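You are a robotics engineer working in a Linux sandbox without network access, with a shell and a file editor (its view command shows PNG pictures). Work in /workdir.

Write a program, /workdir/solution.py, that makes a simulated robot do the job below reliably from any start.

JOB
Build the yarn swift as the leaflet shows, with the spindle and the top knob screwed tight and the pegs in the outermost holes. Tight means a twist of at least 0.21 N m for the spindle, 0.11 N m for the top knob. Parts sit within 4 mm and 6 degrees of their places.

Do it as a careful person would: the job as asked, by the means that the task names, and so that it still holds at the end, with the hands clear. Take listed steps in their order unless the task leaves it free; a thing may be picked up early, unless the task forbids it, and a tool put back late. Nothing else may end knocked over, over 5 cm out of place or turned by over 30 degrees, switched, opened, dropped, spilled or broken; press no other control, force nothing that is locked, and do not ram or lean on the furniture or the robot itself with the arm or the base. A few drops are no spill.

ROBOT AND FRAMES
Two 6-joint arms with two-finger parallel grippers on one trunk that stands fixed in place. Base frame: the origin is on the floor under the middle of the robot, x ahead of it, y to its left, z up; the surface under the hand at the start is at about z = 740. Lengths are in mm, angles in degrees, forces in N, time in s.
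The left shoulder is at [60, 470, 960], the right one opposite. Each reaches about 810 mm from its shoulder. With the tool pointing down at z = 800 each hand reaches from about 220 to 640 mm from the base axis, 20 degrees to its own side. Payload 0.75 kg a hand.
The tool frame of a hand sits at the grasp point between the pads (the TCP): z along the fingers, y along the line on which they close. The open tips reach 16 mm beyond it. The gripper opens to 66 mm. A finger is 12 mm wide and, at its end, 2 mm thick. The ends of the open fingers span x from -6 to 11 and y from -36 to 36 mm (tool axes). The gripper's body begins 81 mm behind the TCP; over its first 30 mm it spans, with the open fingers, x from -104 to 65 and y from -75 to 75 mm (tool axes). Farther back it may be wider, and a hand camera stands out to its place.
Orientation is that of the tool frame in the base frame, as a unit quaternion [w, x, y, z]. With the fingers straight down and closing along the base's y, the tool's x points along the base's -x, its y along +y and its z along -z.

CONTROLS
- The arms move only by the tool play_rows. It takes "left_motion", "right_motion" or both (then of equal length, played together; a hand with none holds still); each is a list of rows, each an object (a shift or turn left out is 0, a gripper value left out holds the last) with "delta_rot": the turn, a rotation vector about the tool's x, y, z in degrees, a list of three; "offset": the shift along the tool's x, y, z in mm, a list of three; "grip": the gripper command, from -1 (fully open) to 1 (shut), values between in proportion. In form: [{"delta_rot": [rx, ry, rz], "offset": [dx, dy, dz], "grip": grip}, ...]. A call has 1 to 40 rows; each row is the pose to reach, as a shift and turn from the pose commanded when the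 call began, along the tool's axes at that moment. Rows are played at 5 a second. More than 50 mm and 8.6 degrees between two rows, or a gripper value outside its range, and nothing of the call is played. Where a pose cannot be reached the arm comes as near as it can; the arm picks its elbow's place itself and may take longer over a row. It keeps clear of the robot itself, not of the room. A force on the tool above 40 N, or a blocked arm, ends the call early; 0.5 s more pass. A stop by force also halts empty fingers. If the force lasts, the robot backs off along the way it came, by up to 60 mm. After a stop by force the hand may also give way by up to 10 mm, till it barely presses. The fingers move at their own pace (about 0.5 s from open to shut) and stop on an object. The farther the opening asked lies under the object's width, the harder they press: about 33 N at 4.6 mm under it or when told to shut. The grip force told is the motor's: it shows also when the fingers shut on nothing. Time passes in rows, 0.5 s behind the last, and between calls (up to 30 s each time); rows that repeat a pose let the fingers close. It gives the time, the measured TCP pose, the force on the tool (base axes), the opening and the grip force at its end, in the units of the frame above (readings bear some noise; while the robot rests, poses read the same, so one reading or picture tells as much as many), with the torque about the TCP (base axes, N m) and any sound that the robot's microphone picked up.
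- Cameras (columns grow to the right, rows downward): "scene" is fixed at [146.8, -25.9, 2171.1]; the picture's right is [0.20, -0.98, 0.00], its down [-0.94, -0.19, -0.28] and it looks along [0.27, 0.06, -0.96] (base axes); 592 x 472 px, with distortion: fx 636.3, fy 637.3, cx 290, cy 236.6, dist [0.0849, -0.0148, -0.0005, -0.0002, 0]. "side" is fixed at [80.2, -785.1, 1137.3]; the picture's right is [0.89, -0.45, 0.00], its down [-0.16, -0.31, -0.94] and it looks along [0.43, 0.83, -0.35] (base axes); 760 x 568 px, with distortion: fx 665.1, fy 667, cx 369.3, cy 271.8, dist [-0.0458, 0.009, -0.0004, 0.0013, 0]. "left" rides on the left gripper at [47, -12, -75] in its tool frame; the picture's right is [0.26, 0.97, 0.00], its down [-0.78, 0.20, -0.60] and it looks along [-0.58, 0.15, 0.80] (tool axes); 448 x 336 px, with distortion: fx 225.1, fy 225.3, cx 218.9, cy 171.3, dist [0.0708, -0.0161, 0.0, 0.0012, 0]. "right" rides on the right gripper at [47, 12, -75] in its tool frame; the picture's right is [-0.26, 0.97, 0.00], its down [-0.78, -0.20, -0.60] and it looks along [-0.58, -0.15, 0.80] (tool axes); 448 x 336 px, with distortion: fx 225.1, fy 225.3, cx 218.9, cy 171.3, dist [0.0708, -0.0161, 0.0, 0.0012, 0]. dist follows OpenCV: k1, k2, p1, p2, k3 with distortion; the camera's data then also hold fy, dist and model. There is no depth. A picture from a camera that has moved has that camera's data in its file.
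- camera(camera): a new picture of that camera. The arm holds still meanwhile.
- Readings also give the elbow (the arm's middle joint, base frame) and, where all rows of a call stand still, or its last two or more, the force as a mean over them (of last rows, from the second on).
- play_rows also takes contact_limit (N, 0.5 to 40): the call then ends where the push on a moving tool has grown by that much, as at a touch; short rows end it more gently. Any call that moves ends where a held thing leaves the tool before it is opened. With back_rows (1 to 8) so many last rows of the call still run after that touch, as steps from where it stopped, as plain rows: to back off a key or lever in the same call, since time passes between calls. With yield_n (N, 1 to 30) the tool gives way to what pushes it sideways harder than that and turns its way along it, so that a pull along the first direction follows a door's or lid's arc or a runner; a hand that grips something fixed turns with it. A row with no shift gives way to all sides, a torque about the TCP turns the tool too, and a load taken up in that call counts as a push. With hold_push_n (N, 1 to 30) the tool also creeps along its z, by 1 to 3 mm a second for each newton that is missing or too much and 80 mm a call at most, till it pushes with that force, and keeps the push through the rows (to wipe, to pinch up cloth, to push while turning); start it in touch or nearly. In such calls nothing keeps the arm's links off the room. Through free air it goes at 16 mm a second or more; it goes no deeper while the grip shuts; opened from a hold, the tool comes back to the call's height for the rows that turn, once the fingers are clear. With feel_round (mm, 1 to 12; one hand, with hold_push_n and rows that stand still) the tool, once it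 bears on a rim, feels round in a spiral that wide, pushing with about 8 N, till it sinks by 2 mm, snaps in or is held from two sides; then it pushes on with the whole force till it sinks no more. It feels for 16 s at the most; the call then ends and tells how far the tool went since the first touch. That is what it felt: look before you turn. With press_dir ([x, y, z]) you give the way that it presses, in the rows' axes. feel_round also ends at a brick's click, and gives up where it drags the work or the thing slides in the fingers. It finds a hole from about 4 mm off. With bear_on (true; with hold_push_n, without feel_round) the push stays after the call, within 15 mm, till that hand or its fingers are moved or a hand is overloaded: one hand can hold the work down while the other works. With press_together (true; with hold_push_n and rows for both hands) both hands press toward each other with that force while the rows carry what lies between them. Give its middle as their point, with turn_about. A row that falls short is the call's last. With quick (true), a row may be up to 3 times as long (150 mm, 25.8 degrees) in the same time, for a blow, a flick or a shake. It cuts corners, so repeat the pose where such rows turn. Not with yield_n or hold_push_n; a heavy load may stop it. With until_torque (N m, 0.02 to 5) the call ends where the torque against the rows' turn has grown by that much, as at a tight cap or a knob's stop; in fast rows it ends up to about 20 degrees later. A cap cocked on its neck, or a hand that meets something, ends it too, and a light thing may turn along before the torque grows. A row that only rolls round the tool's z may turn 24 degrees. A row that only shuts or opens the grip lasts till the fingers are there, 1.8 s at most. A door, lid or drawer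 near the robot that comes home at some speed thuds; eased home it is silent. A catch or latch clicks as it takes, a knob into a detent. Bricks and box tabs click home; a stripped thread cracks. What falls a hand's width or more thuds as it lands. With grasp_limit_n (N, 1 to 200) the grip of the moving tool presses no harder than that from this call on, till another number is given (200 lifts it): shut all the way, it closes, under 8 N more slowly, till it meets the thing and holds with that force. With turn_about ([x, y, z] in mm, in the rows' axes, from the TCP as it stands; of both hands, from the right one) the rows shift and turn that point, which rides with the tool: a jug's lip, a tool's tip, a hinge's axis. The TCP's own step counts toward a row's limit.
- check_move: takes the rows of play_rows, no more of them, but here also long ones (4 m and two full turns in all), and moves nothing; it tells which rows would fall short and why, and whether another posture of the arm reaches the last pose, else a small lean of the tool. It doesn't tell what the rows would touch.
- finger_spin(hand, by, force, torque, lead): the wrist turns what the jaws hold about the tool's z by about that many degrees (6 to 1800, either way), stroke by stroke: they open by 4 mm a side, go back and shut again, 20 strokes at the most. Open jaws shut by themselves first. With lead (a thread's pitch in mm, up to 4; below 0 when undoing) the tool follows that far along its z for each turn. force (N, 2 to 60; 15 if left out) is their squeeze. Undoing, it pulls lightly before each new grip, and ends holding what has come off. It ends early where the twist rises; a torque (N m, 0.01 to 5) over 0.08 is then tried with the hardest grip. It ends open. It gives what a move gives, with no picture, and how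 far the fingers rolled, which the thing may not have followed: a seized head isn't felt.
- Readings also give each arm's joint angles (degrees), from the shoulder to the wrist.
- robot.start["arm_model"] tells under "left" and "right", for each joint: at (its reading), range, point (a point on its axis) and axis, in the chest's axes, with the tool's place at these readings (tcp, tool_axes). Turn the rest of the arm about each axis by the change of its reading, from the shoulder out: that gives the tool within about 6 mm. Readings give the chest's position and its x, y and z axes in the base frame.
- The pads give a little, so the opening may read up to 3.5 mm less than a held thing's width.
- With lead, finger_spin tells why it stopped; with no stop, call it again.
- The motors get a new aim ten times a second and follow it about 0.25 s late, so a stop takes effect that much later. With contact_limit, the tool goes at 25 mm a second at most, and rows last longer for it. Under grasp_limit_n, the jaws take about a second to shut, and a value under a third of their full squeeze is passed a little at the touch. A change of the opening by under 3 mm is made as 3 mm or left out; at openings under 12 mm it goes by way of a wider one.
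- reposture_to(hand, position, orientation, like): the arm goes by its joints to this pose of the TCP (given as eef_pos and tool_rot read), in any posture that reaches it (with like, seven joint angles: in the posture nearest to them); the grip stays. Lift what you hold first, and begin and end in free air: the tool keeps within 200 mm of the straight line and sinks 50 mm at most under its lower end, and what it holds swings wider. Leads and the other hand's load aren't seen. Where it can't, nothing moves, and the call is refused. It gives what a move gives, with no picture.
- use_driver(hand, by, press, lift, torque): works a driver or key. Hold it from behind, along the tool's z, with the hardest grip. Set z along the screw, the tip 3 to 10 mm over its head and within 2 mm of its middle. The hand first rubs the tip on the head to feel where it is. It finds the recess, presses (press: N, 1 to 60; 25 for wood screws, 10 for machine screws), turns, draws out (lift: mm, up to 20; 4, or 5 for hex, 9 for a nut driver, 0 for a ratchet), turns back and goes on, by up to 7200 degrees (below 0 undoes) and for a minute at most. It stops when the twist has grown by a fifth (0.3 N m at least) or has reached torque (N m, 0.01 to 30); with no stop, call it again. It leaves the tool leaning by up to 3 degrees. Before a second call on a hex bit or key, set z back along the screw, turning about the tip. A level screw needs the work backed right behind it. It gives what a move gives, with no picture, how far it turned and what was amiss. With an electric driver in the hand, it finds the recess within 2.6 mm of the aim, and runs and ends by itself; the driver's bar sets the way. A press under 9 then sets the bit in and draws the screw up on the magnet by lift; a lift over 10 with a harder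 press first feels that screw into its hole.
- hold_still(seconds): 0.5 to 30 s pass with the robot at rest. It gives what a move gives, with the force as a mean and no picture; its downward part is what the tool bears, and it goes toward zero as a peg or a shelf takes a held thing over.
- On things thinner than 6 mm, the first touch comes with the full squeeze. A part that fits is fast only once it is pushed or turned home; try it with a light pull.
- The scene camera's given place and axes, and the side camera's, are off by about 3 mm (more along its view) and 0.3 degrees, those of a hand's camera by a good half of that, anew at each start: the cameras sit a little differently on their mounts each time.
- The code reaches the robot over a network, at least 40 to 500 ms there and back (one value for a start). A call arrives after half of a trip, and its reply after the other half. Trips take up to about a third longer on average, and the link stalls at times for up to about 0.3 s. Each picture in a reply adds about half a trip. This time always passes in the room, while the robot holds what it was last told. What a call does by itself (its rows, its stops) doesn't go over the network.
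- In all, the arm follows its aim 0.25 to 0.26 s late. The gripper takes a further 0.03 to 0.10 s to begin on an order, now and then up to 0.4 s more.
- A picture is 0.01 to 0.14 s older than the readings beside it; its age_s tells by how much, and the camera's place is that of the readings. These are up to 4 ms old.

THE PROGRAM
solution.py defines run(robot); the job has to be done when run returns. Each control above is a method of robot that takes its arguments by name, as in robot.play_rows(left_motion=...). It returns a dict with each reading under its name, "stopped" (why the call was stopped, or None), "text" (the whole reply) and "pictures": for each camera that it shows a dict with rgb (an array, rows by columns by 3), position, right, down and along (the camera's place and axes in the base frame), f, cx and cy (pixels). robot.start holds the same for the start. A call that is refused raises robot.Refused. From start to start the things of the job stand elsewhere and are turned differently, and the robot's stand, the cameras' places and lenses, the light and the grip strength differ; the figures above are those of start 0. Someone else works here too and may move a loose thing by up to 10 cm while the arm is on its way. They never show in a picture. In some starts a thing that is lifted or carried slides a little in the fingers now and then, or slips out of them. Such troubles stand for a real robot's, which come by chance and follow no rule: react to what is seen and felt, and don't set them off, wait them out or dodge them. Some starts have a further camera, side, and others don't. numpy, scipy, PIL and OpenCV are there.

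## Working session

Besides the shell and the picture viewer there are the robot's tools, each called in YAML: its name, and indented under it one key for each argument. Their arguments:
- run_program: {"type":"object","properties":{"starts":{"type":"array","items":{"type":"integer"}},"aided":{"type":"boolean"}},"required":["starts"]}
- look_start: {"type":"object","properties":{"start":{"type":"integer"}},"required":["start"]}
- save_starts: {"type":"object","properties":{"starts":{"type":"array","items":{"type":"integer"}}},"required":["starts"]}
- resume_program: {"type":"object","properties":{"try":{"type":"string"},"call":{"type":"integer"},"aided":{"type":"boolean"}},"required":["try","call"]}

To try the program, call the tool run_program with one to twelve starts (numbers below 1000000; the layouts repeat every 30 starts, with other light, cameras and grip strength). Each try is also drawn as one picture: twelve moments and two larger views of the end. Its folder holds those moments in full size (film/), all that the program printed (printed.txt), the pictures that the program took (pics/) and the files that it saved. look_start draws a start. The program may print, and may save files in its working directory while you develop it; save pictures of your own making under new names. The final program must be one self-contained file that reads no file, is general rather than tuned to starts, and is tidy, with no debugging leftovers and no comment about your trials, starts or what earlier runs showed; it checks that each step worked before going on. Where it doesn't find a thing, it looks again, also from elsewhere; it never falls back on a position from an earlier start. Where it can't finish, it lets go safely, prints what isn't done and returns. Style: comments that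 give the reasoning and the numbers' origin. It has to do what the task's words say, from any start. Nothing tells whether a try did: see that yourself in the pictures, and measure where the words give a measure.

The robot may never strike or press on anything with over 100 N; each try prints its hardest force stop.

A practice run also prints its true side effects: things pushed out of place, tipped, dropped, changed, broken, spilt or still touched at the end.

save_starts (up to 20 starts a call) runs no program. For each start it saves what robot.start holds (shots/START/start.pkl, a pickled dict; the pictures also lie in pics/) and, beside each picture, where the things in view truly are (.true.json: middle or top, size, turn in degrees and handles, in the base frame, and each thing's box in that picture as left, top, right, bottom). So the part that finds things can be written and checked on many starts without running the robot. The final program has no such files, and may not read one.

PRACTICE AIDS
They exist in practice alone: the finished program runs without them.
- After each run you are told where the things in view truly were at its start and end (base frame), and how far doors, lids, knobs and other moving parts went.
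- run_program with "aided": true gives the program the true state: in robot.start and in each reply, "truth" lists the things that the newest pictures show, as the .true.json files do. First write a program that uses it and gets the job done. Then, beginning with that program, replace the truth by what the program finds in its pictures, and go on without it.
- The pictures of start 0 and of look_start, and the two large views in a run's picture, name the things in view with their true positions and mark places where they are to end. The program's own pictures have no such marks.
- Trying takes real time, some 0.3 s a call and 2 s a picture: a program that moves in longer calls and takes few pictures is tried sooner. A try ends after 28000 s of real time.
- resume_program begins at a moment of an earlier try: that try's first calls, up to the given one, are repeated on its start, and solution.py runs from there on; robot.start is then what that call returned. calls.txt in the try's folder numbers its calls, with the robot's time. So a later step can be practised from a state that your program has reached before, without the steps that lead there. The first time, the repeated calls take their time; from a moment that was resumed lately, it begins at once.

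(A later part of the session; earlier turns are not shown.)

```bash
cd /workdir; cat src/j_job.py
```

```text
# ---------------------------------------------------------------- the job

# For each part: what it goes on, the height of its seat there, and how far above that it first touches.
# The spindle and the knob come to rest on the start of their threads.
SEATS = {"foot bar": ("base bar", 0, 12), "spindle": ("base bar", 11.5, 12), "spacer": ("base bar", 46, 65),
         "dark arm": ("base bar", 74, 37), "light arm": ("dark arm", 0, 28), "knob": ("base bar", 107.7, 3.3)}
WASHER_SEATS = (("base bar", 66, 45), ("base bar", 92, 19))
# For each thread: the height at which it is home, the twist that the job asks for (N m) and the push that
# keeps the swift from turning along (N).
THREADS = {"spindle": (5.3, 0.21, 14), "knob": (101, 0.11, 9)}
# The floor that the cross needs, with 12 mm to spare, and room for the hand round the spindle.
BASE_FLOOR = [box((-137, 137), (-34, 34), (0, 60), TABLE, False)]
SITE_FLOOR = BASE_FLOOR + [box((-34, 34), (-137, 137), (0, 60), TABLE, False), cylinder(170, 0, 60, TABLE, 0, False)]
SWEEP = [cylinder(404, 70, 96, TABLE, 0, False), cylinder(384, 70, 200, TABLE, 0, False)]    # of the arms and pegs
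MISHAPS = (Trouble, ArithmeticError, ValueError)       # a fit that breaks down also counts as a step gone wrong


class Job(Fitter):
    """The leaflet's steps, and what is done when one goes wrong."""
    surveyed = sorted_out = False

    def site_cost(self, place, fixed):
        """How well the hands reach a swift at a place, and how freely its arms turn there."""
        spare = [np.minimum(q - JOINT_LOW, JOINT_HIGH - q)[:5].min() if q is not None else 0 for arm in self.arms
                 for q in [arm.solve(tool_pose(place + UP * z, heading(place - arm.shoulder))) for z in (40, 170)]]
        spare = np.reshape(spare, (2, 2)).min(1).max()
        if spare < 8:
            return np.inf
        room = Bodies([(solid, pose(place)) for solid in SWEEP]).gap(fixed, 40)
        # A hand reaches 570 mm from its shoulder pointing down, and farther the more it leans.
        lean = min(max(norm((self.part["peg block"].place - arm.shoulder)[:2]),
                       norm((place - arm.shoulder)[:2]) - PEG_HOLES[-1], 570) - 570 for arm in self.arms)
        return max(0, 1 - spare / 25) + 3 * (1 - room / 40) ** 2 + (lean / 50) ** 2 if room > 8 else np.inf

    def choose_site(self):
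        """The pose of the base bar at which the swift is best reached and the fewest parts are in its way."""
        loose = self.loose()
        fixed = self.standing(loose)
        places = np.array([(x, y, TABLE_Z) for x in np.arange(self.low[0], self.high[0], 10)
                           for y in np.arange(self.low[1], self.high[1], 10)])
        bodies = Bodies(fixed)
        cost = np.array([self.site_cost(place, bodies) for place in places])
        places, cost = places[cost < np.inf], cost[cost < np.inf]
        floor, floors = Floor(self, fixed), {t: Floor(self, t.items(), 300) for t in loose if t is not self.base}
        best = (np.inf, None)
        for yaw in range(0, 180 if len(places) else 0, 10):
            outlines = [footprint([(solid, spin(yaw))]) for solid in SITE_FLOOR]
            whole = np.vstack(outlines + [outlines[-1] * share for share in (0.3, 0.65)])
            room = floor.room(places, whole)
            total = cost + np.where(room > 5, np.maximum(0, 1 - room / 30), np.inf)
            for thing, own in floors.items():
                room = own.room(places, outlines[0] if thing.kind == "foot bar" else whole)
                # Moving a part aside costs more the larger it is; a tight fit costs a little.
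                total += (0.8 + thing.reach / 100) * np.where(room < 12, 1, 0.3 * np.maximum(0, 1 - room / 40))
            best = min(best, (total.min(), pose(places[total.argmin()]) @ spin(yaw)), key=first)
        if best[0] == np.inf:
            raise Trouble("there is no room for the swift")
        LOG("site", best[0], best[1][:3, 3], heading(best[1][:, 0]))
        return best[1]

    def hemmed_in(self, thing, site):
        """Whether the finished swift, however its arms are turned, would keep the hands from a part."""
        column = [(cylinder(32, 0, 126, TABLE, 0, False), site)]
        for turn in range(0, 90, 15) if thing in (self.washers[1], self.part["knob"]) else (None,):
            arms = [item for kind, k in (("dark arm", 0), ("light arm", 90)) if turn is not None
                    for item in self.part[kind].items(raised(site, 74) @ spin(turn + k))]
            if Stance(self, thing, thing.pose, besides=column + arms).ease() < 2:
                return False
        return True

    def clear(self, site, floor, but):
        """Move aside the parts that lie on some of the site's floor, or that the swift would hem in."""
        self.reserved = [(solid, site) for solid in SITE_FLOOR]
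        needed, sweep = Bodies([(solid, site) for solid in floor]), [(SWEEP[0], site)]
        for thing in self.loose():
            in_the_way = Bodies(thing.items()).gap(needed, 7) < 7
            if thing is not but and (in_the_way or (thing.reach < 30 and self.hemmed_in(thing, site))):
                start, goal = self.resting_stance(thing), self.goal(thing, raised(site, 130), 0)
                late = thing in (self.washers[1], self.part["knob"])
                stance = (late and self.relay(start, goal, 4 + start.ease(), sweep) or self.relay(start, goal)
                          or self.relay(start, start))
                if stance:
                    self.shift(start, stance)
                elif in_the_way:
                    raise Trouble("there is no room to put the %s aside" % thing.kind)

    def goal(self, thing, at, entry):
        # The knob is given its first turn as it is held, so the hand has to stand straight over it.
        drop = LAST_DROP.get(thing.kind, 0)
        return Stance(self, thing, raised(at, drop), entry + 28 - drop, True, 1 if thing.kind == "knob" else MOST_LEAN)

    def replant(self, peg, holes):
        """Move a peg to the handiest of some holes off the swift, each given by its carrier, seat and depth."""
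        start = self.resting_stance(peg)
        goals = [(self.goal(peg, carrier.pose @ seat, depth), carrier, depth) for carrier, seat, depth in holes]
        goal, carrier, depth = min(goals, key=lambda option: start.link(option[0])[0])
        arm = self.put_in(goal, carrier, depth)
        self.sight(arm, peg)

    def return_pegs(self):
        block = self.part["peg block"]
        for peg in self.pegs:
            if peg.parent and peg.root not in (block, self.base) and peg.known and block.known:
                self.replant(peg, [(block, inverse(block.pose) @ hole, BLOCK_DEPTH) for hole in self.free_holes()])

    def uncover(self, thing):
        """Where the pegs keep both hands from a part, stand the nearest in a loose arm while the part is moved."""
        pegs = sorted((peg for peg in self.pegs if peg.parent is self.part["peg block"] and peg.known),
                      key=lambda peg: norm(peg.place - thing.centre))
        best = (np.inf, 0, None)
        for count in range(len(pegs) + 1):
            if RELAY * count < best[0]:
                with self.without(pegs[:count]):
                    start = self.resting_stance(thing)
                best = min(best, (RELAY * count + start.ease(), count, start), key=first)
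        _, count, start = best
        if count:
            aside = self.relay(start, start, besides=[item for peg in pegs for item in peg.items()])
            arms = [bar for bar in (self.dark, self.part["light arm"]) if bar.known and bar is not thing]
            if aside and arms:
                for peg in pegs[:count]:
                    self.replant(peg, self.peg_holes(arms, PEG_HOLES[::2]))
                self.shift(self.resting_stance(thing), Stance(self, thing, aside.at))
                self.return_pegs()

    def peg_holes(self, bars, distances):
        """The empty holes at some distances from the middle of some arms: each one's arm, seat and depth."""
        seats = [pose([side * x, 0, 18 - PEG_DEPTH]) for x in distances for side in (-1, 1)]
        return [(bar, seat, PEG_DEPTH) for bar in bars for seat in seats
                if all(norm(peg.state[:2, 3] - seat[:2, 3]) > 20 for peg in self.pegs
                       if peg.parent is bar and (peg.seated or not bar.seated))]

    def lay_base(self):
        site = self.choose_site()
        self.washers.sort(key=lambda washer: norm(washer.place - site[:3, 3]))     # the nearer one is used first
        self.clear(site, BASE_FLOOR, self.base)
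        self.reserved = []
        self.set_down(*self.fetch(Stance(self, self.base, site)))
        self.base.seated = True

    def seats(self, thing):
        """The seats that a part may take: what each is on, its pose there and the height of the first touch."""
        if thing.kind == "peg":
            return self.peg_holes(self.upper_cross(), PEG_HOLES[-1:])
        carrier, height, entry = SEATS.get(thing.kind) or WASHER_SEATS[self.washers.index(thing)]
        turns = range(0, 180, 15) if thing is self.dark else (90 * (thing.kind in BARS),)
        return [(self.part[carrier], raised(spin(turn), height), entry) for turn in turns]

    def best_seat(self, thing, limit):
        """The cost of the seat to which a part is most easily brought, its stance, carrier and entry."""
        start, best = self.resting_stance(thing), (limit, None, None, None)
        # A part that lies under one of the swift's arms can't be lifted.
        overhead = Bodies([item for bar in self.upper_cross() if bar is not thing for item in bar.items()])
        room = Bodies(thing.items(raised(thing.pose, 74))).gap(overhead, 25) if self.dark.seated and not thing.parent else 25
        for carrier, seat, entry in self.seats(thing) if room > 8 else []:
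            goal = self.goal(thing, carrier.pose @ seat, entry)
            # Right over the base bar, the dark arm shows badly.
            price = 1 - room / 25 + (thing is self.dark and abs(seat[0, 0]) > 0.9)
            price += start.effort(goal, best[0] - price)
            if price < best[0] and not start.link(goal)[1] and not self.relay(start, goal, enough=np.inf):
                price += 4 * RELAY             # there is no spot for the change of grip till others make room
            best = min(best, (price, goal, carrier, entry), key=first)
        return best

    def present(self, thing):
        """Turn the swift's arms if that makes a part easier to take up or to put in."""
        state, least, best = self.dark.state, np.inf, 0
        for angle in sorted(range(-135, 136, 15), key=abs):
            price = bool(angle) + abs(angle) / 300
            if price < least:
                self.dark.state = state @ spin(angle)
                cost, goal, _, _ = self.best_seat(thing, least - price)
                self.dark.state = state
                if goal and (not angle or self.swing_plan(angle)):
                    least, best = price + cost, angle
        LOG("present", thing.kind, least, best)
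        if best:
            self.swing(best)

    def put_on(self, thing):
        if thing.root is self.base and self.recheck(thing):
            return
        if thing.kind == "foot bar":
            self.clear(self.base.pose, SITE_FLOOR, thing)
        self.reserved = [(solid, self.base.pose) for solid in SITE_FLOOR]
        if self.dark.seated:
            self.present(thing)
        self.free_bar(thing)
        _, goal, carrier, entry = self.best_seat(thing, np.inf)
        if not goal:
            raise Trouble("no hand can take the %s to its place" % thing.kind)
        if not self.sits(self.put_in(goal, carrier, entry), thing):
            raise Trouble("the %s does not sit in its place" % thing.kind)

    def to_do(self):
        """The leaflet's steps that are not yet done, in its order: each part, and whether it only needs screwing."""
        part = self.part
        order = [self.base, part["foot bar"], part["spindle"], part["spacer"], self.washers[0],
                 self.dark, part["light arm"], self.washers[1], part["knob"], *self.pegs]
        return [(t, t.seated) for t in order if not t.seated or (t.kind in THREADS and not t.tight)]

    def advance(self):
        """Look the table over and do the first step that is not done."""
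        for arm in self.arms:
            if arm.held:
                self.let_go(arm)
        if not self.surveyed:
            self.survey()
            self.surveyed = True
        view = self.review()
        for peg in self.pegs:
            if peg.seated and self.hole_shows(view, peg):
                self.recheck(peg)
        for thing in self.things:
            if not thing.known and not thing.parent and (thing.kind in BITES or len(self.family(thing)) > 1):
                self.seek(thing)
        if not self.sorted_out:
            self.tell_apart()
            self.sorted_out = True
        self.return_pegs()
        for thing in self.loose() if not self.dark.seated else ():     # later the swift's arms are in the way
            self.free_bar(thing)
            self.uncover(thing)
        for thing, screwing in self.to_do()[:1]:
            SAVE(self, "%s_%d" % (thing.kind.replace(" ", "") + "_screw" * screwing, _DEV["calls"]))  # DEV
            if screwing:
                self.screw(thing, *THREADS[thing.kind])
            elif thing is self.base:
                self.lay_base()
            else:
                self.put_on(thing)

    def let_go(self, arm, anywhere=False):
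        """Whatever the hand was at: put back what it holds, open it and draw it clear."""
        thing = arm.held
        if thing and not self.between_jaws(arm):
            # It may have fallen back to where it came from; if not, the next look will tell.
            arm.held, (parent, state) = None, arm.origin
            if parent and thing.kind == "peg":
                thing.attach(parent, parent.pose @ state, PEG_PLAY)
            else:
                self.lose(thing)
        if arm.held and anywhere:
            self.leave(arm)
        elif arm.held:
            self.draw_off(arm)
            self.put_back(arm)
        elif not arm.parked:
            self.press(arm, 0)
            self.set_jaws(arm, min(FULL_OPENING, max(arm.opening + 8, 30)))
            if arm.place[2] < TABLE_Z + 220:
                self.withdraw(arm, backed(arm.pose, 50 if lean(arm.pose) > 10 else 90))

    def recover(self):
        for arm in self.arms:
            for anywhere in (False, False, False, True):
                try:
                    self.let_go(arm, anywhere)
                    break
                except MISHAPS:
                    LOG("RECOVER", _tb.format_exc(0).strip())
                    if not arm.held:
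                        break

    def work(self):
        """Do the steps; one that goes wrong is begun again after a new look. Returns what stopped the work."""
        failures = collections.Counter()
        while True:
            step = tuple(self.to_do()[:1])     # with none left, there is a last look at the whole
            try:
                self.advance()
                if not step and not self.to_do():
                    return None
            except MISHAPS as trouble:
                LOG("TROUBLE", step and step[0][0].kind, trouble, "" if isinstance(trouble, Trouble) else _tb.format_exc())
                self.recover()
                failures[step] += 1
                if failures[step] == 10:
                    return trouble


def run(robot):
    job = Job(robot)
    trouble = job.work()
    for arm in job.arms:
        with contextlib.suppress(*MISHAPS):
            job.park(arm)
    if trouble:
        steps = ["%s the %s" % ("tighten" if screwing else "fit", thing.kind) for thing, screwing in job.to_do()]
        print("Stopped because %s. Not done: %s." % (trouble, ", ".join(steps) or "the last check"))
    else:
        print("The swift is built.")
```

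```bash
cd /workdir; cat build.py; cat mc.py; cat src/h_hands.py
```

```text
import glob,sys
def text(dev=()):
    return ''.join(open(f).read() for f in sorted(glob.glob('/workdir/src/[a-z]_*.py'))).rstrip()+'\n'+''.join('\n\n'+open('/workdir/'+d).read() for d in dev)
if __name__=='__main__':
    open('/workdir/solution.py','w').write(text(sys.argv[1:])); open('/workdir/lib.py','w').write(text(sys.argv[1:]))
"""Offline Monte Carlo of the whole motion plan with a perfect robot. usage: mc.py first last [drop]"""
import sys,time,pickle,glob,os,traceback
import t16,lib
from lib import *
from multiprocessing import Pool
lib.SHOW=lambda *a:None
class Sim(Job):
    def follow(s,arm,path,grip=None,free=True,**k):
        arm.joints=np.array(path[-1],float); s.rows+=len(path)
        if grip is not None: arm.opening=(1-grip)*33
        arm.tool.attach(arm,arm.pose,np.zeros(6)); return {'stopped':None}
    def press(s,arm,f): pass
    def set_jaws(s,arm,o): arm.opening=o if o else (arm.grip.width-1 if arm.grip else 0)
    def view(s,n): return None
    def explain(s,*a,**k): return 1
    def hole_shows(s,*a): return False
    def stroke(s,arm,push):
        for k,(z,_,_) in THREADS.items():
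            if s.part[k].seated: s.part[k].state[2,3]=z
        return True
    def tighten(s,*a): return True
    def clasp(s,arm,t,g):
        Job.clasp(s,arm,t,g); s.log.append('%s:%s%d'%(t.kind,arm.side[0],lean(arm.pose))+'*'*bool(g.cost))
        if g.rough: t.state=nudge(t.state,np.r_[0,0,0,arm.pose[2,:3]*s.rng.normal()*1.5],BITE)
    def pick(s,stance,key):
        old=s.check_load; t=stance.thing
        def check(arm):
            if t.kind in BARS and abs(inverse(t.state)[0,3])>25 and s.rng.random()<.3:
                a=s.rng.uniform(0,8); opts=[nudge(t.state,np.r_[0,0,0,0,k*a,0],BITE) for k in (1,-1)]
                t.state=min(opts,key=lambda T:apply(arm.pose@T,t.mid)[2])
        s.check_load=check
        try: Job.pick(s,stance,key)
        finally: del s.check_load
    def set_down(s,arm,goal,look=True):
        t=arm.held; Job.set_down(s,arm,goal,look); t.state=pose(np.r_[s.rng.normal(size=2)*1.5,0])@t.state; s.log.append('>(%d,%d)'%tuple(goal[:2,3]))
    def swing(s,a): Job.swing(s,a); s.log.append('swing%d'%a)
    def route(s,arm,goal,opening):
        try: return Job.route(s,arm,goal,opening)
        except Trouble:
            if 'why' in sys.argv: s.log.append('{'+s.why(arm,goal,opening)+'}')
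            raise
    def why(s,arm,goal,opening):
        obs=[('deck',DECK_ITEMS),('leaf',s.leaflets),('clutter',s.clutter),('other',s.other(arm).items())]+[(t.kind,t.items()) for t in s.known() if t is not arm.held]
        obs=[(n,Bodies(i)) for n,i in obs if i]
        def parts(q):
            T=arm.truth(q)[0]; out=[]
            for n,items in (('hand',arm.hand_items(T,opening)),('link',arm.link_items(q)[1:]),('load',[(a,T@at) for a,at in arm.load()])):
                if items:
                    B=Bodies(items); out+=[(B.gap(o,40),n,nm) for nm,o in obs]+[(B.low[:,2].min()-TABLE_Z,n,'table')]
            return (*min(out),*T[:3,3],lean(T))
        f='%.0f %s/%s at %.0f,%.0f,%.0f l%.0f'
        path=arm.arch(goal,TABLE_Z+300,.6)
        return 'from '+f%parts(arm.joints)+'; to '+f%parts(goal)+'; worst '+f%min(map(parts,path))
    def recover(s):
        if 'why' in sys.argv: s.log.append('<'+'>'.join(f.name for f in traceback.extract_tb(sys.exc_info()[2])[2:])+'>')
        Job.recover(s)
    def free_spot(s,t,place,far,rest):
        fl=Floor(s,[i for i in s.standing([t]) if apply(i[1],i[0].corners)[:,2].min()<TABLE_Z+45])
        for _ in range(200):
            T=pose(np.r_[place[:2]+bearing(s.rng.uniform(0,360))[:2]*s.rng.uniform(20,far),TABLE_Z])@rest()
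            if fl.room(T[None,:3,3]*0,footprint(t.items(T)))[0]>(3 if far>100 else 15): return T
    def review(s):
        for a in s.arms: s.park(a)
        s.n+=1
        if s.n==s.when and s.loose():
            t=s.loose()[s.rng.integers(len(s.loose()))]; R=t.pose.copy(); R[:3,3]=[0,0,t.place[2]-TABLE_Z]
            T=s.free_spot(t,t.place,100,lambda:spin(s.rng.normal()*10)@R)
            if T is not None: t.lay(T,1); s.log.append('MOVED %s(%d,%d)'%(t.kind,*T[:2,3]))
        if s.drop and s.part['knob'].tight and sum(p.seated for p in s.pegs)==s.drop-1:
            s.drop=0; t=[p for p in s.pegs if not p.seated][0]; a=min(s.arms,key=lambda a:norm((t.place-a.shoulder)[:2]))
            hole=s.base.place+181*bearing(heading(a.shoulder-s.base.place)+s.rng.normal()*30)
            T=s.free_spot(t,hole,110,lambda:spin(s.rng.uniform(0,360))@ATTITUDES['peg'][0][0])
            if T is not None: t.lay(T,1); s.log.append('DROPPED(%d,%d)'%tuple(t.centre[:2]))
SRC=[d for d in sorted(glob.glob('runs/03[1-9]_start*')+glob.glob('runs/0[4-9]*_start*')) if os.path.exists(d+'/log.txt') and open(d+'/log.txt').read(2) in ('[2','[3','[4') and open(d+'/log.txt').read(3)[2]==' ']
BY={}
for d in SRC: BY.setdefault(int(d.split('start')[1])%30,[]).append(d)
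def make(seed,drop=False):
    rng=np.random.default_rng(seed); opts=BY.get(seed%30,[str(seed%30)]); src=opts[rng.integers(len(opts))]
    t16.Dry=Sim; c=t16.dry(src); c.rng,c.rows,c.n=rng,0,0
    c.when=rng.integers(1,10) if rng.random()<.5 else 0; c.drop=rng.integers(1,5)*drop
    for a in c.arms: a.state=rng.normal(size=len(a.ERRORS))*a.ERRORS; a.parked=True; a.pressing=lambda q,f:q; a.opening=66
    for t in c.known():
        if not t.parent: t.state=nudge(t.state,np.r_[rng.normal(size=2)*2,0,0,0,rng.normal()*.5],t.centre)
    lib.LOG=lambda *a: c.log.append('['+' '.join(map(str,a[1:]))+']') if a[0] in('TROUBLE','RECOVER') else c.log.append(a[0].upper()) if a[0] in ('drag','work free') else None
    return c,src
def one(seed):
    t=time.time()
    try: c,src=make(seed,'drop' in sys.argv); r=c.work()
    except Exception: return '%d CRASH %s'%(seed,traceback.format_exc()[-500:])
    log=[k for k,_ in itertools.groupby(c.log)]
    if 'why' in sys.argv:
        first=[i for i,x in enumerate(log) if x[0] in '[{']
        if first: log=log[max(0,first[0]-2):first[0]+3]
    return '%d %s %s %.0fs %d %s'%(seed,'FAIL' if r else 'trouble' if any(x[0]=='[' for x in log) else 'ok',src[-9:],time.time()-t,c.rows,' '.join(log).replace(' bar','').replace(' arm',''))
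if __name__=='__main__':
    seeds=range(int(sys.argv[1]),int(sys.argv[2])) if ',' not in sys.argv[1] else [int(x) for x in sys.argv[1].split(',') if x]
    with Pool(2) as p:
        for r in p.imap_unordered(one,seeds): print(r,flush=True)
# ---------------------------------------------------------------- taking up and setting down

# By how many degrees a part may pivot in the jaws from one picture to the next, where that is less than
# for a bar: a small one has no lever, and a peg hangs from its head.
PIVOT = {"washer": 0, "spacer": 0, "knob": 0, "peg": 0.5}


class Hands(Table):
    """Taking parts up and setting them down."""
    reserved = []                          # the floor that the swift needs

    def spots(self, thing, near, besides):
        """Free resting poses for a part, the roomiest of those near a place first, and no two much alike."""
        floor = Floor(self, self.standing([thing]) + self.reserved + list(besides))
        places = np.array([(x, y, TABLE_Z) for x in np.arange(self.low[0], self.high[0], 15)
                           for y in np.arange(self.low[1], self.high[1], 15)])
        rest, period = ATTITUDES[thing.kind][0]
        yaws = np.arange(0, period, 15 if thing.kind in BARS else 30)
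        room = np.array([floor.room(places, footprint(thing.items(spin(yaw) @ rest))) for yaw in yaws])
        cost = (1 - np.minimum(room, 45) / 45) ** 2 + np.linalg.norm((places - near)[:, :2], axis=1) / 400
        cost[room < 15] = np.inf
        while cost.min() < np.inf:
            k, i = np.unravel_index(cost.argmin(), cost.shape)
            yield cost[k, i], pose(places[i]) @ spin(yaws[k]) @ rest
            cost[k, np.linalg.norm(places - places[i], axis=1) < 50] = np.inf

    def relay(self, start, goal, limit=np.inf, besides=(), enough=0):
        """The best stance on the table, or a good `enough` one, by way of which a part gets to its goal under `limit`."""
        best, near = (limit, None), (start.at[:3, 3] + goal.at[:3, 3]) / 2
        for n, (cost, at) in enumerate(self.spots(start.thing, near, besides)):
            if cost >= best[0] or (best[1] and best[0] < enough) or n > (60 if best[1] or limit < np.inf else 400):
                break
            stance = Stance(self, start.thing, at, besides=besides)
            cost += goal.link(stance, best[0] - cost)[0]
            if cost < best[0]:
                best = min(best, (cost + start.link(stance, best[0] - cost)[0], stance), key=first)
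        return best[1]

    def sight(self, arm, thing, least=0.4):
        """Measure a resting part from where the hand is; at `least` that share of its outline has to show."""
        guesses = []
        if thing.parent:
            thing.root.doubt([2, 2, 0, 0, 0, 1])
            if thing.kind == "peg":
                guesses = self.leanings(thing)
                for way in np.eye(6)[3:5] if thing.touched else ():
                    thing.loosen(2 * way, apply(thing.state, UP * 11))
        else:
            thing.lay(thing.pose, 5)
            # From far, a peg's ends look alike, and of the spindle little shows but its grip.
            turns = {"peg": [180], "spindle": [180, *range(12, 360, 12)]}.get(thing.kind, [])
            middle = apply(thing.pose, [0, 0, 29.6]) if thing.kind == "spindle" else thing.centre
            guesses = [{thing: nudge(thing.pose, np.r_[0, 0, 0, UP * turn], middle)} for turn in turns]
        view, before = self.view(arm.side), thing.centre
        if self.explain(view, [[thing]], guesses, 16, 0.75) >= least:
            LOG("sight", thing.kind, thing.centre - before)
            return
        if thing.parent is self.part["peg block"] and thing.parent.support < 0.5:
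            self.lose(thing.parent)
        elif not thing.seated:
            self.lose(thing)
            if self.find_near(view, thing, 25):        # it may have rolled or toppled
                return
            thing.missed_at.append(before)
        raise Trouble("the %s is not as it was" % thing.kind)

    def tell_apart(self):
        """From far the spacer and the knob are both black discs: see which of them fits one in a close picture."""
        spacer, knob = self.part["spacer"], self.part["knob"]
        stance = min((Stance(self, thing, thing.pose) for thing in (spacer, knob)), key=Stance.ease)
        key = stance.link(stance)[1]
        if not key:
            raise Trouble("no hand reaches the spacer or the knob")
        self.park(self.other(key[0]))
        self.travel(key[0], backed(stance.hold(key)[1] @ stance.grip(key).tool, 50), FULL_OPENING)
        view, saved = self.view(key[0].side), self.belief.save()
        far = (knob if stance.thing is spacer else spacer).pose
        # The spacer's smooth rim and its bore are the stricter test: on the knob, under half of them fit.
        for here, there in ((spacer, knob), (knob, spacer)):
            here.lay(stance.at, 5)
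            there.lay(far, 5)
            if self.explain(view, [[here]], search=16) > 0.62:
                return
            self.belief.restore(saved)
        self.tried[stance.thing, key[0], id(stance.grip(key))] += 3
        raise Trouble("the spacer and the knob are not told apart")

    def set_jaws(self, arm, opening):
        self.expect_free(self.call("play_rows", **{arm.side + "_motion": [{"grip": grip_for(opening)}]}))

    def between_jaws(self, arm):
        """Whether the opening fits the grip: the pads give by up to 3.5 mm, and a bar held aslant is wider."""
        return -4.5 < arm.opening - arm.grip.width < (7 if arm.grip.rough else 2)

    def shut_on(self, arm, thing, grip):
        arm.grip = grip
        self.set_jaws(arm, 0)
        LOG("shut", thing.kind, arm.opening, grip.width)
        if not self.between_jaws(arm):
            raise Trouble("the %s is not between the jaws" % thing.kind)

    def clasp(self, arm, thing, grip):
        """Shut the jaws on a part, which centres it and, unless it jams aslant, squares it with the pads."""
        self.shut_on(arm, thing, grip)
        held = inverse(arm.pose) @ thing.pose
        if not grip.rough or arm.opening < grip.width + 1:
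            across = held[:3, 1] if thing.kind in BARS else unit(np.cross(held[:3, 2], np.cross([0, 1, 0], held[:3, 2])))
            held = nudge(held, np.r_[0, 0, 0, np.degrees(np.cross(across, [0, np.sign(across[1]), 0]))], BITE)
            held[1, 3] = 0
        arm.origin = thing.parent, thing.state
        arm.tool.attach(arm, arm.pose, np.zeros(6))
        thing.attach(arm.tool, arm.pose @ held, np.array([0.5, 0.5, 0.5, 1, 0.5, 1]) * (1 + 3 * grip.rough))
        arm.held, thing.seated = thing, False
        arm.lag_cov[1:3, 0, 0] += 0.3 ** 2
        # One picture tells no depth; but while the part still rests, its height is known and the rest follows.
        _, along, pivot = self.slips(arm)
        thing.loosen(1.5 * along, BITE)
        thing.loosen(pivot * min(1, PIVOT.get(thing.kind, 1)), BITE)
        self.explain(self.view(arm.side), [[thing]])
        LOG("clasp", apply(thing.state, thing.mid) - apply(held, thing.mid), rotvec(thing.state[:3, :3] @ held[:3, :3].T))

    def slips(self, arm):
        """The motions that the pads leave a held part, in the tool's axes: down, across that, and pivoting."""
        x, _, z = unit(-arm.pose[2, :3] * [1, 0, 1])
        return np.array([[x, 0, z, 0, 0, 0], [z, 0, -x, 0, 0, 0], [0, 0, 0, 0, 1, 0]])

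    def check_load(self, arm, *groups, guesses=(), search=0):
        """Measure the held part and what it is to meet. Its weight may slide it down and pivot a long one."""
        thing = arm.held
        if not self.between_jaws(arm):
            raise Trouble("the %s has left the jaws" % thing.kind)
        down, along, pivot = self.slips(arm)
        thing.doubt([0.2] * 6)
        thing.loosen(2 * down, BITE)
        thing.loosen(pivot * PIVOT.get(thing.kind, 1.5), BITE)
        # Seen nearly end on, a peg looks much the same however it is pivoted, and a guess would win by chance.
        end_on = thing.kind == "peg" and abs(thing.state[:3, 2] @ GAZE) > 0.92
        slides = [5 * down, 10 * down, -5 * down] + [angle * pivot for angle in (7, -7, 14, -14, 22, -22) if not end_on]
        slides += [mm * along for mm in (5, -5, 10, -10)]
        slides = [{thing: nudge(thing.state, slide, BITE)} for slide in slides]
        before = thing.state  # DEV
        if not self.explain(self.view(arm.side), [*groups, [thing]], [*guesses, *slides], search):
            raise Trouble("the %s or its place is not seen as expected" % thing.kind)
        LOG("in hand", apply(thing.state, thing.mid) - apply(before, thing.mid), rotvec(thing.state[:3, :3] @ before[:3, :3].T))

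    def as_planned(self, thing, planned):
        """A part's pose as it is now known, turned like the one that a move was planned for."""
        at = matched(thing, thing.pose, planned)
        if apart(at, planned)[0] > 25 or apart(at, planned)[1] > 15:
            raise Trouble("the %s lies otherwise than was planned for" % thing.kind)
        return at

    def reach_for(self, arm, thing, turned, grip):
        """Bring the open jaws round a part, looking twice on the way in."""
        def aim():
            return self.as_planned(thing, turned) @ grip.tool

        self.tried[thing, arm, id(grip)] += not thing.seated
        self.park(self.other(arm))
        self.travel(arm, backed(aim(), 60), grip.opening)
        self.sight(arm, thing, 0.6)            # what was mistaken from far may still fit by half
        self.glide(arm, backed(aim(), 25))
        self.sight(arm, thing)
        thing.touched = True
        self.glide(arm, aim(), 8, 1.0)

    def work_free(self, arm):
        """A bar that has swung in the jaws may have an end under the deck's edge: shift it till its way up is clear."""
        obstacles = Bodies(self.standing())

        def room(shift):
            q = arm.reach(pose(shift) @ arm.pose)
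            way_up = [] if q is None else [arm.lifted(q, arm.place[2] + rise) for rise in (0, 25, 50, 75)]
            return min((self.room(arm, q, arm.opening, arm.load(), obstacles, 15, False) for q in way_up), default=-np.inf)

        now = room(np.zeros(3))
        if arm.held.kind in BARS and not arm.origin[0] and now < 1:
            steps = [bearing(angle) * mm + UP * 5 for mm in (12, 25, 40) for angle in range(0, 360, 45)]
            then, step = max(((room(step), step) for step in steps if room(step / 2) > now), key=first, default=(now, None))
            LOG("work free", now, then, step)
            if then > now + 3:
                self.glide(arm, pose(step) @ arm.pose, 6, free=False)

    def pick(self, stance, key):
        arm, thing, turned = key[0], stance.thing, stance.hold(key)[1]
        self.reach_for(arm, thing, turned, stance.grip(key))
        thing.state = thing.state @ inverse(thing.pose) @ self.as_planned(thing, turned)
        self.clasp(arm, thing, stance.grip(key))
        self.work_free(arm)
        self.glide(arm, raised(arm.pose, stance.rise), 10)
        self.check_load(arm)
        self.work_free(arm)

    def carry(self, arm, T, height):
        """The tool's pose that has the held part `height` above T."""
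        return raised(T, height) @ inverse(arm.held.state)

    def miss(self, arm, T):
        return (arm.pose @ arm.held.state)[:3, 3] - T[:3, 3]

    def release(self, arm, parent, T, sigma):
        thing = arm.held
        self.set_jaws(arm, arm.opening + 9)
        arm.held = None
        thing.attach(parent, T, sigma)
        self.withdraw(arm, backed(arm.pose, 45))

    def landing(self, arm, goal):
        """The tool's pose that has the held part at rest on the table.

        If the part has pivoted too far for the arm to make up for, the table is left to pivot it back.
        """
        tools = [between(self.carry(arm, goal, 0), goal @ arm.grip.tool, share) for share in (0, 0.5, 1)]
        return next((T for T in tools if all(arm.reach(raised(T, z), -2) is not None for z in (-3, 40))), tools[0])

    def set_down(self, arm, goal, look=True):
        thing = arm.held
        self.travel(arm, raised(self.landing(arm, goal), 40))
        if look:
            with contextlib.suppress(Trouble):     # seen or not, it is safest on the table
                self.check_load(arm)
        tool = self.landing(arm, goal)
        self.glide(arm, raised(tool, 6), 10, 1.5)
        self.glide(arm, raised(tool, -2.5), 3, free=False)
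        LOG("down", self.miss(arm, goal))
        self.release(arm, None, goal, [2, 2, 0.05, 0.02, 0.02, 1.5])
        self.sight(arm, thing)

    def turned_to_suit(self, arm, at, held):
        """The like of `at` to which the hand most easily brings its part, if that lies in it at `held`; or None."""
        stance = Stance(self, arm.held, at)
        tools = [(T @ inverse(held), T) for T in stance.copies]
        cost, T = min(((stance.slant(tool) + stance.strain(arm, tool, arm.opening + 9), T) for tool, T in tools), key=first)
        return T if cost < np.inf else None

    def put_back(self, arm):
        """Set the held part down on the table: where it came from or, if the hand no longer reaches there, elsewhere."""
        thing, (parent, state) = arm.held, arm.origin
        spots = [at for _, at in itertools.islice(self.spots(thing, arm.place, ()), 100)]
        on_end = [pose([*apply(at, thing.mid)[:2], TABLE_Z]) for at in spots if thing.kind == "peg"]
        # A part that has pivoted too far is set down as it was gripped: the table pivots it back.
        for held, at in itertools.product((thing.state, inverse(arm.grip.tool)), [state] * (not parent) + spots + on_end):
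            goal = self.turned_to_suit(arm, at, held)
            if goal is not None:
                thing.state = held
                return self.set_down(arm, goal, False)
        raise Trouble("there is nowhere to put the %s down" % thing.kind)

    def leave(self, arm):
        """The last resort: lower the held part where it is, till the table or something else bears it, and let go."""
        thing = arm.held
        drop = Bodies(thing.items(arm.pose @ inverse(arm.grip.tool))).low[:, 2].min() - TABLE_Z
        aims = (raised(arm.pose, -mm) for mm in np.arange(5, drop + 5, 5))
        path = list(itertools.takewhile(lambda q: q is not None, map(arm.reach, aims)))
        self.follow(arm, path or [arm.joints], free=False, contact_limit=15)
        self.lose(thing)
        self.release(arm, None, thing.pose, np.zeros(6))

    def resting_stance(self, thing):
        """A part where it is. One that is on the swift has to be lifted off the spindle."""
        on_swift = thing.parent and thing.root is self.base
        return Stance(self, thing, thing.pose, max(40, on_swift and TABLE_Z + ROD_TOP + 15 - thing.place[2] or 0))

    def shift(self, start, stance):
        key = start.link(stance)[1]
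        LOG("shift", start.thing.kind, key[0].side, lean(start.hold(key)[1] @ start.grip(key).tool), start.grip(key)[1:], stance.at[:3, 3])
        self.pick(start, key)
        self.set_down(key[0], stance.hold(key)[1])

    def drag_plan(self, bar):
        """The best way to slide a bar sideways to where it can be gripped: the hand, its pose on the bar, the bar's end."""
        here, top, options = Stance(self, bar, bar.pose), bar.solids[2].corners[:, 2].max(), []
        for distance in (20, -20, 30, -30, 45, -45):
            there = Stance(self, bar, bar.pose @ pose([0, distance, 0]))
            way = (between(bar.pose, there.at, share) for share in (0.5, 1, 1.1))
            room = min(Bodies(bar.items(T)).gap(here.obstacles, 20) for T in way)
            price = there.ease() + 1 - room / 20 if room > 5 else np.inf
            for arm, yaw, pitch in itertools.product(self.arms, (90, -90), LEANS[:5]) if price < np.inf else ():
                # The tips' lowest edge goes on the middle hole, whose rim it hooks.
                tool = tool_pose([0, 0, top], yaw, pitch) @ pose([-PAD_X - TIP_HALF * np.sign(pitch), 0, -TIP_Z])
                cost = sum(here.slant(T @ tool) + here.strain(arm, T @ tool, 0) for T in (bar.pose, there.at))
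                options.append((price + cost, arm, tool, distance))
        cost, *plan = min(options, key=first, default=(np.inf,))
        return plan if cost < np.inf else None

    def free_bar(self, bar):
        """If the jaws can't straddle a bar, as along the deck's edge, draw it out with the shut fingertips on its top."""
        plan = bar.kind in BARS and not bar.parent and self.resting_stance(bar).ease() == np.inf and self.drag_plan(bar)
        if plan:
            arm, tool, distance = plan
            LOG("drag", bar.kind, arm.side, lean(tool), distance)
            self.park(self.other(arm))
            self.set_jaws(arm, 0)
            planned = bar.pose
            self.travel(arm, raised(planned @ tool, 40))
            self.sight(arm, bar)
            at = self.as_planned(bar, planned)
            self.glide(arm, raised(at @ tool, 3), 10, 1.5)
            self.glide(arm, at @ tool, 2, free=False)
            self.press(arm, 7)
            start, end = arm.place, at @ pose([0, distance, 0]) @ tool
            self.expect_free(self.follow(arm, [arm.pressing(q, 7) for q in self.line(arm, end, 4)], free=False))
            LOG("dragged", arm.place - start)
            bar.lay(pose((arm.place - start) * [1, 1, 0]) @ bar.pose, 5)
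            self.press(arm, 0)
            self.withdraw(arm, raised(arm.pose, 40))
            self.sight(arm, bar)

    def loose(self):
        return [t for t in self.known() if not t.parent and not t.seated and t.kind in BITES]

    @contextlib.contextmanager
    def without(self, things):
        """Plan as if some known things were gone."""
        for thing in things:
            thing.known = False
        yield
        for thing in things:
            thing.known = True

    def make_room(self, thing, goal):
        """Move one or two loose parts off a spot by way of which another can get to its goal; false if there is none."""
        others = sorted((t for t in self.loose() if t is not thing), key=lambda t: t.reach)
        for gone in itertools.chain(itertools.combinations(others, 1), itertools.combinations(others, 2)):
            with self.without(gone):
                spot = self.relay(self.resting_stance(thing), goal)
            starts = [self.resting_stance(other) for other in gone if spot]
            asides = [self.relay(start, start, besides=thing.items(spot.at)) for start in starts]
            if asides and all(asides):
                self.shift(starts[0], asides[0])
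                return True
        return False

    def fetch(self, goal):
        """Get a part into a hand, in a grip that suits its goal; returns the arm and the goal as it is then turned."""
        thing = goal.thing
        for _ in range(6):
            start = self.resting_stance(thing)
            cost, key = start.link(goal)
            stance = self.relay(start, goal, cost - 1.5) if start.effort(goal) < cost else None
            LOG("fetch", thing.kind, cost, key and (key[0].side, lean(start.hold(key)[1] @ start.grip(key).tool), start.grip(key)[1:]))
            if stance:
                self.shift(start, stance)
            elif key:
                self.pick(start, key)
                return key[0], goal.hold(key)[1]
            elif not self.make_room(thing, goal):
                break
        raise Trouble("no hand can take the %s to its place" % thing.kind)
```

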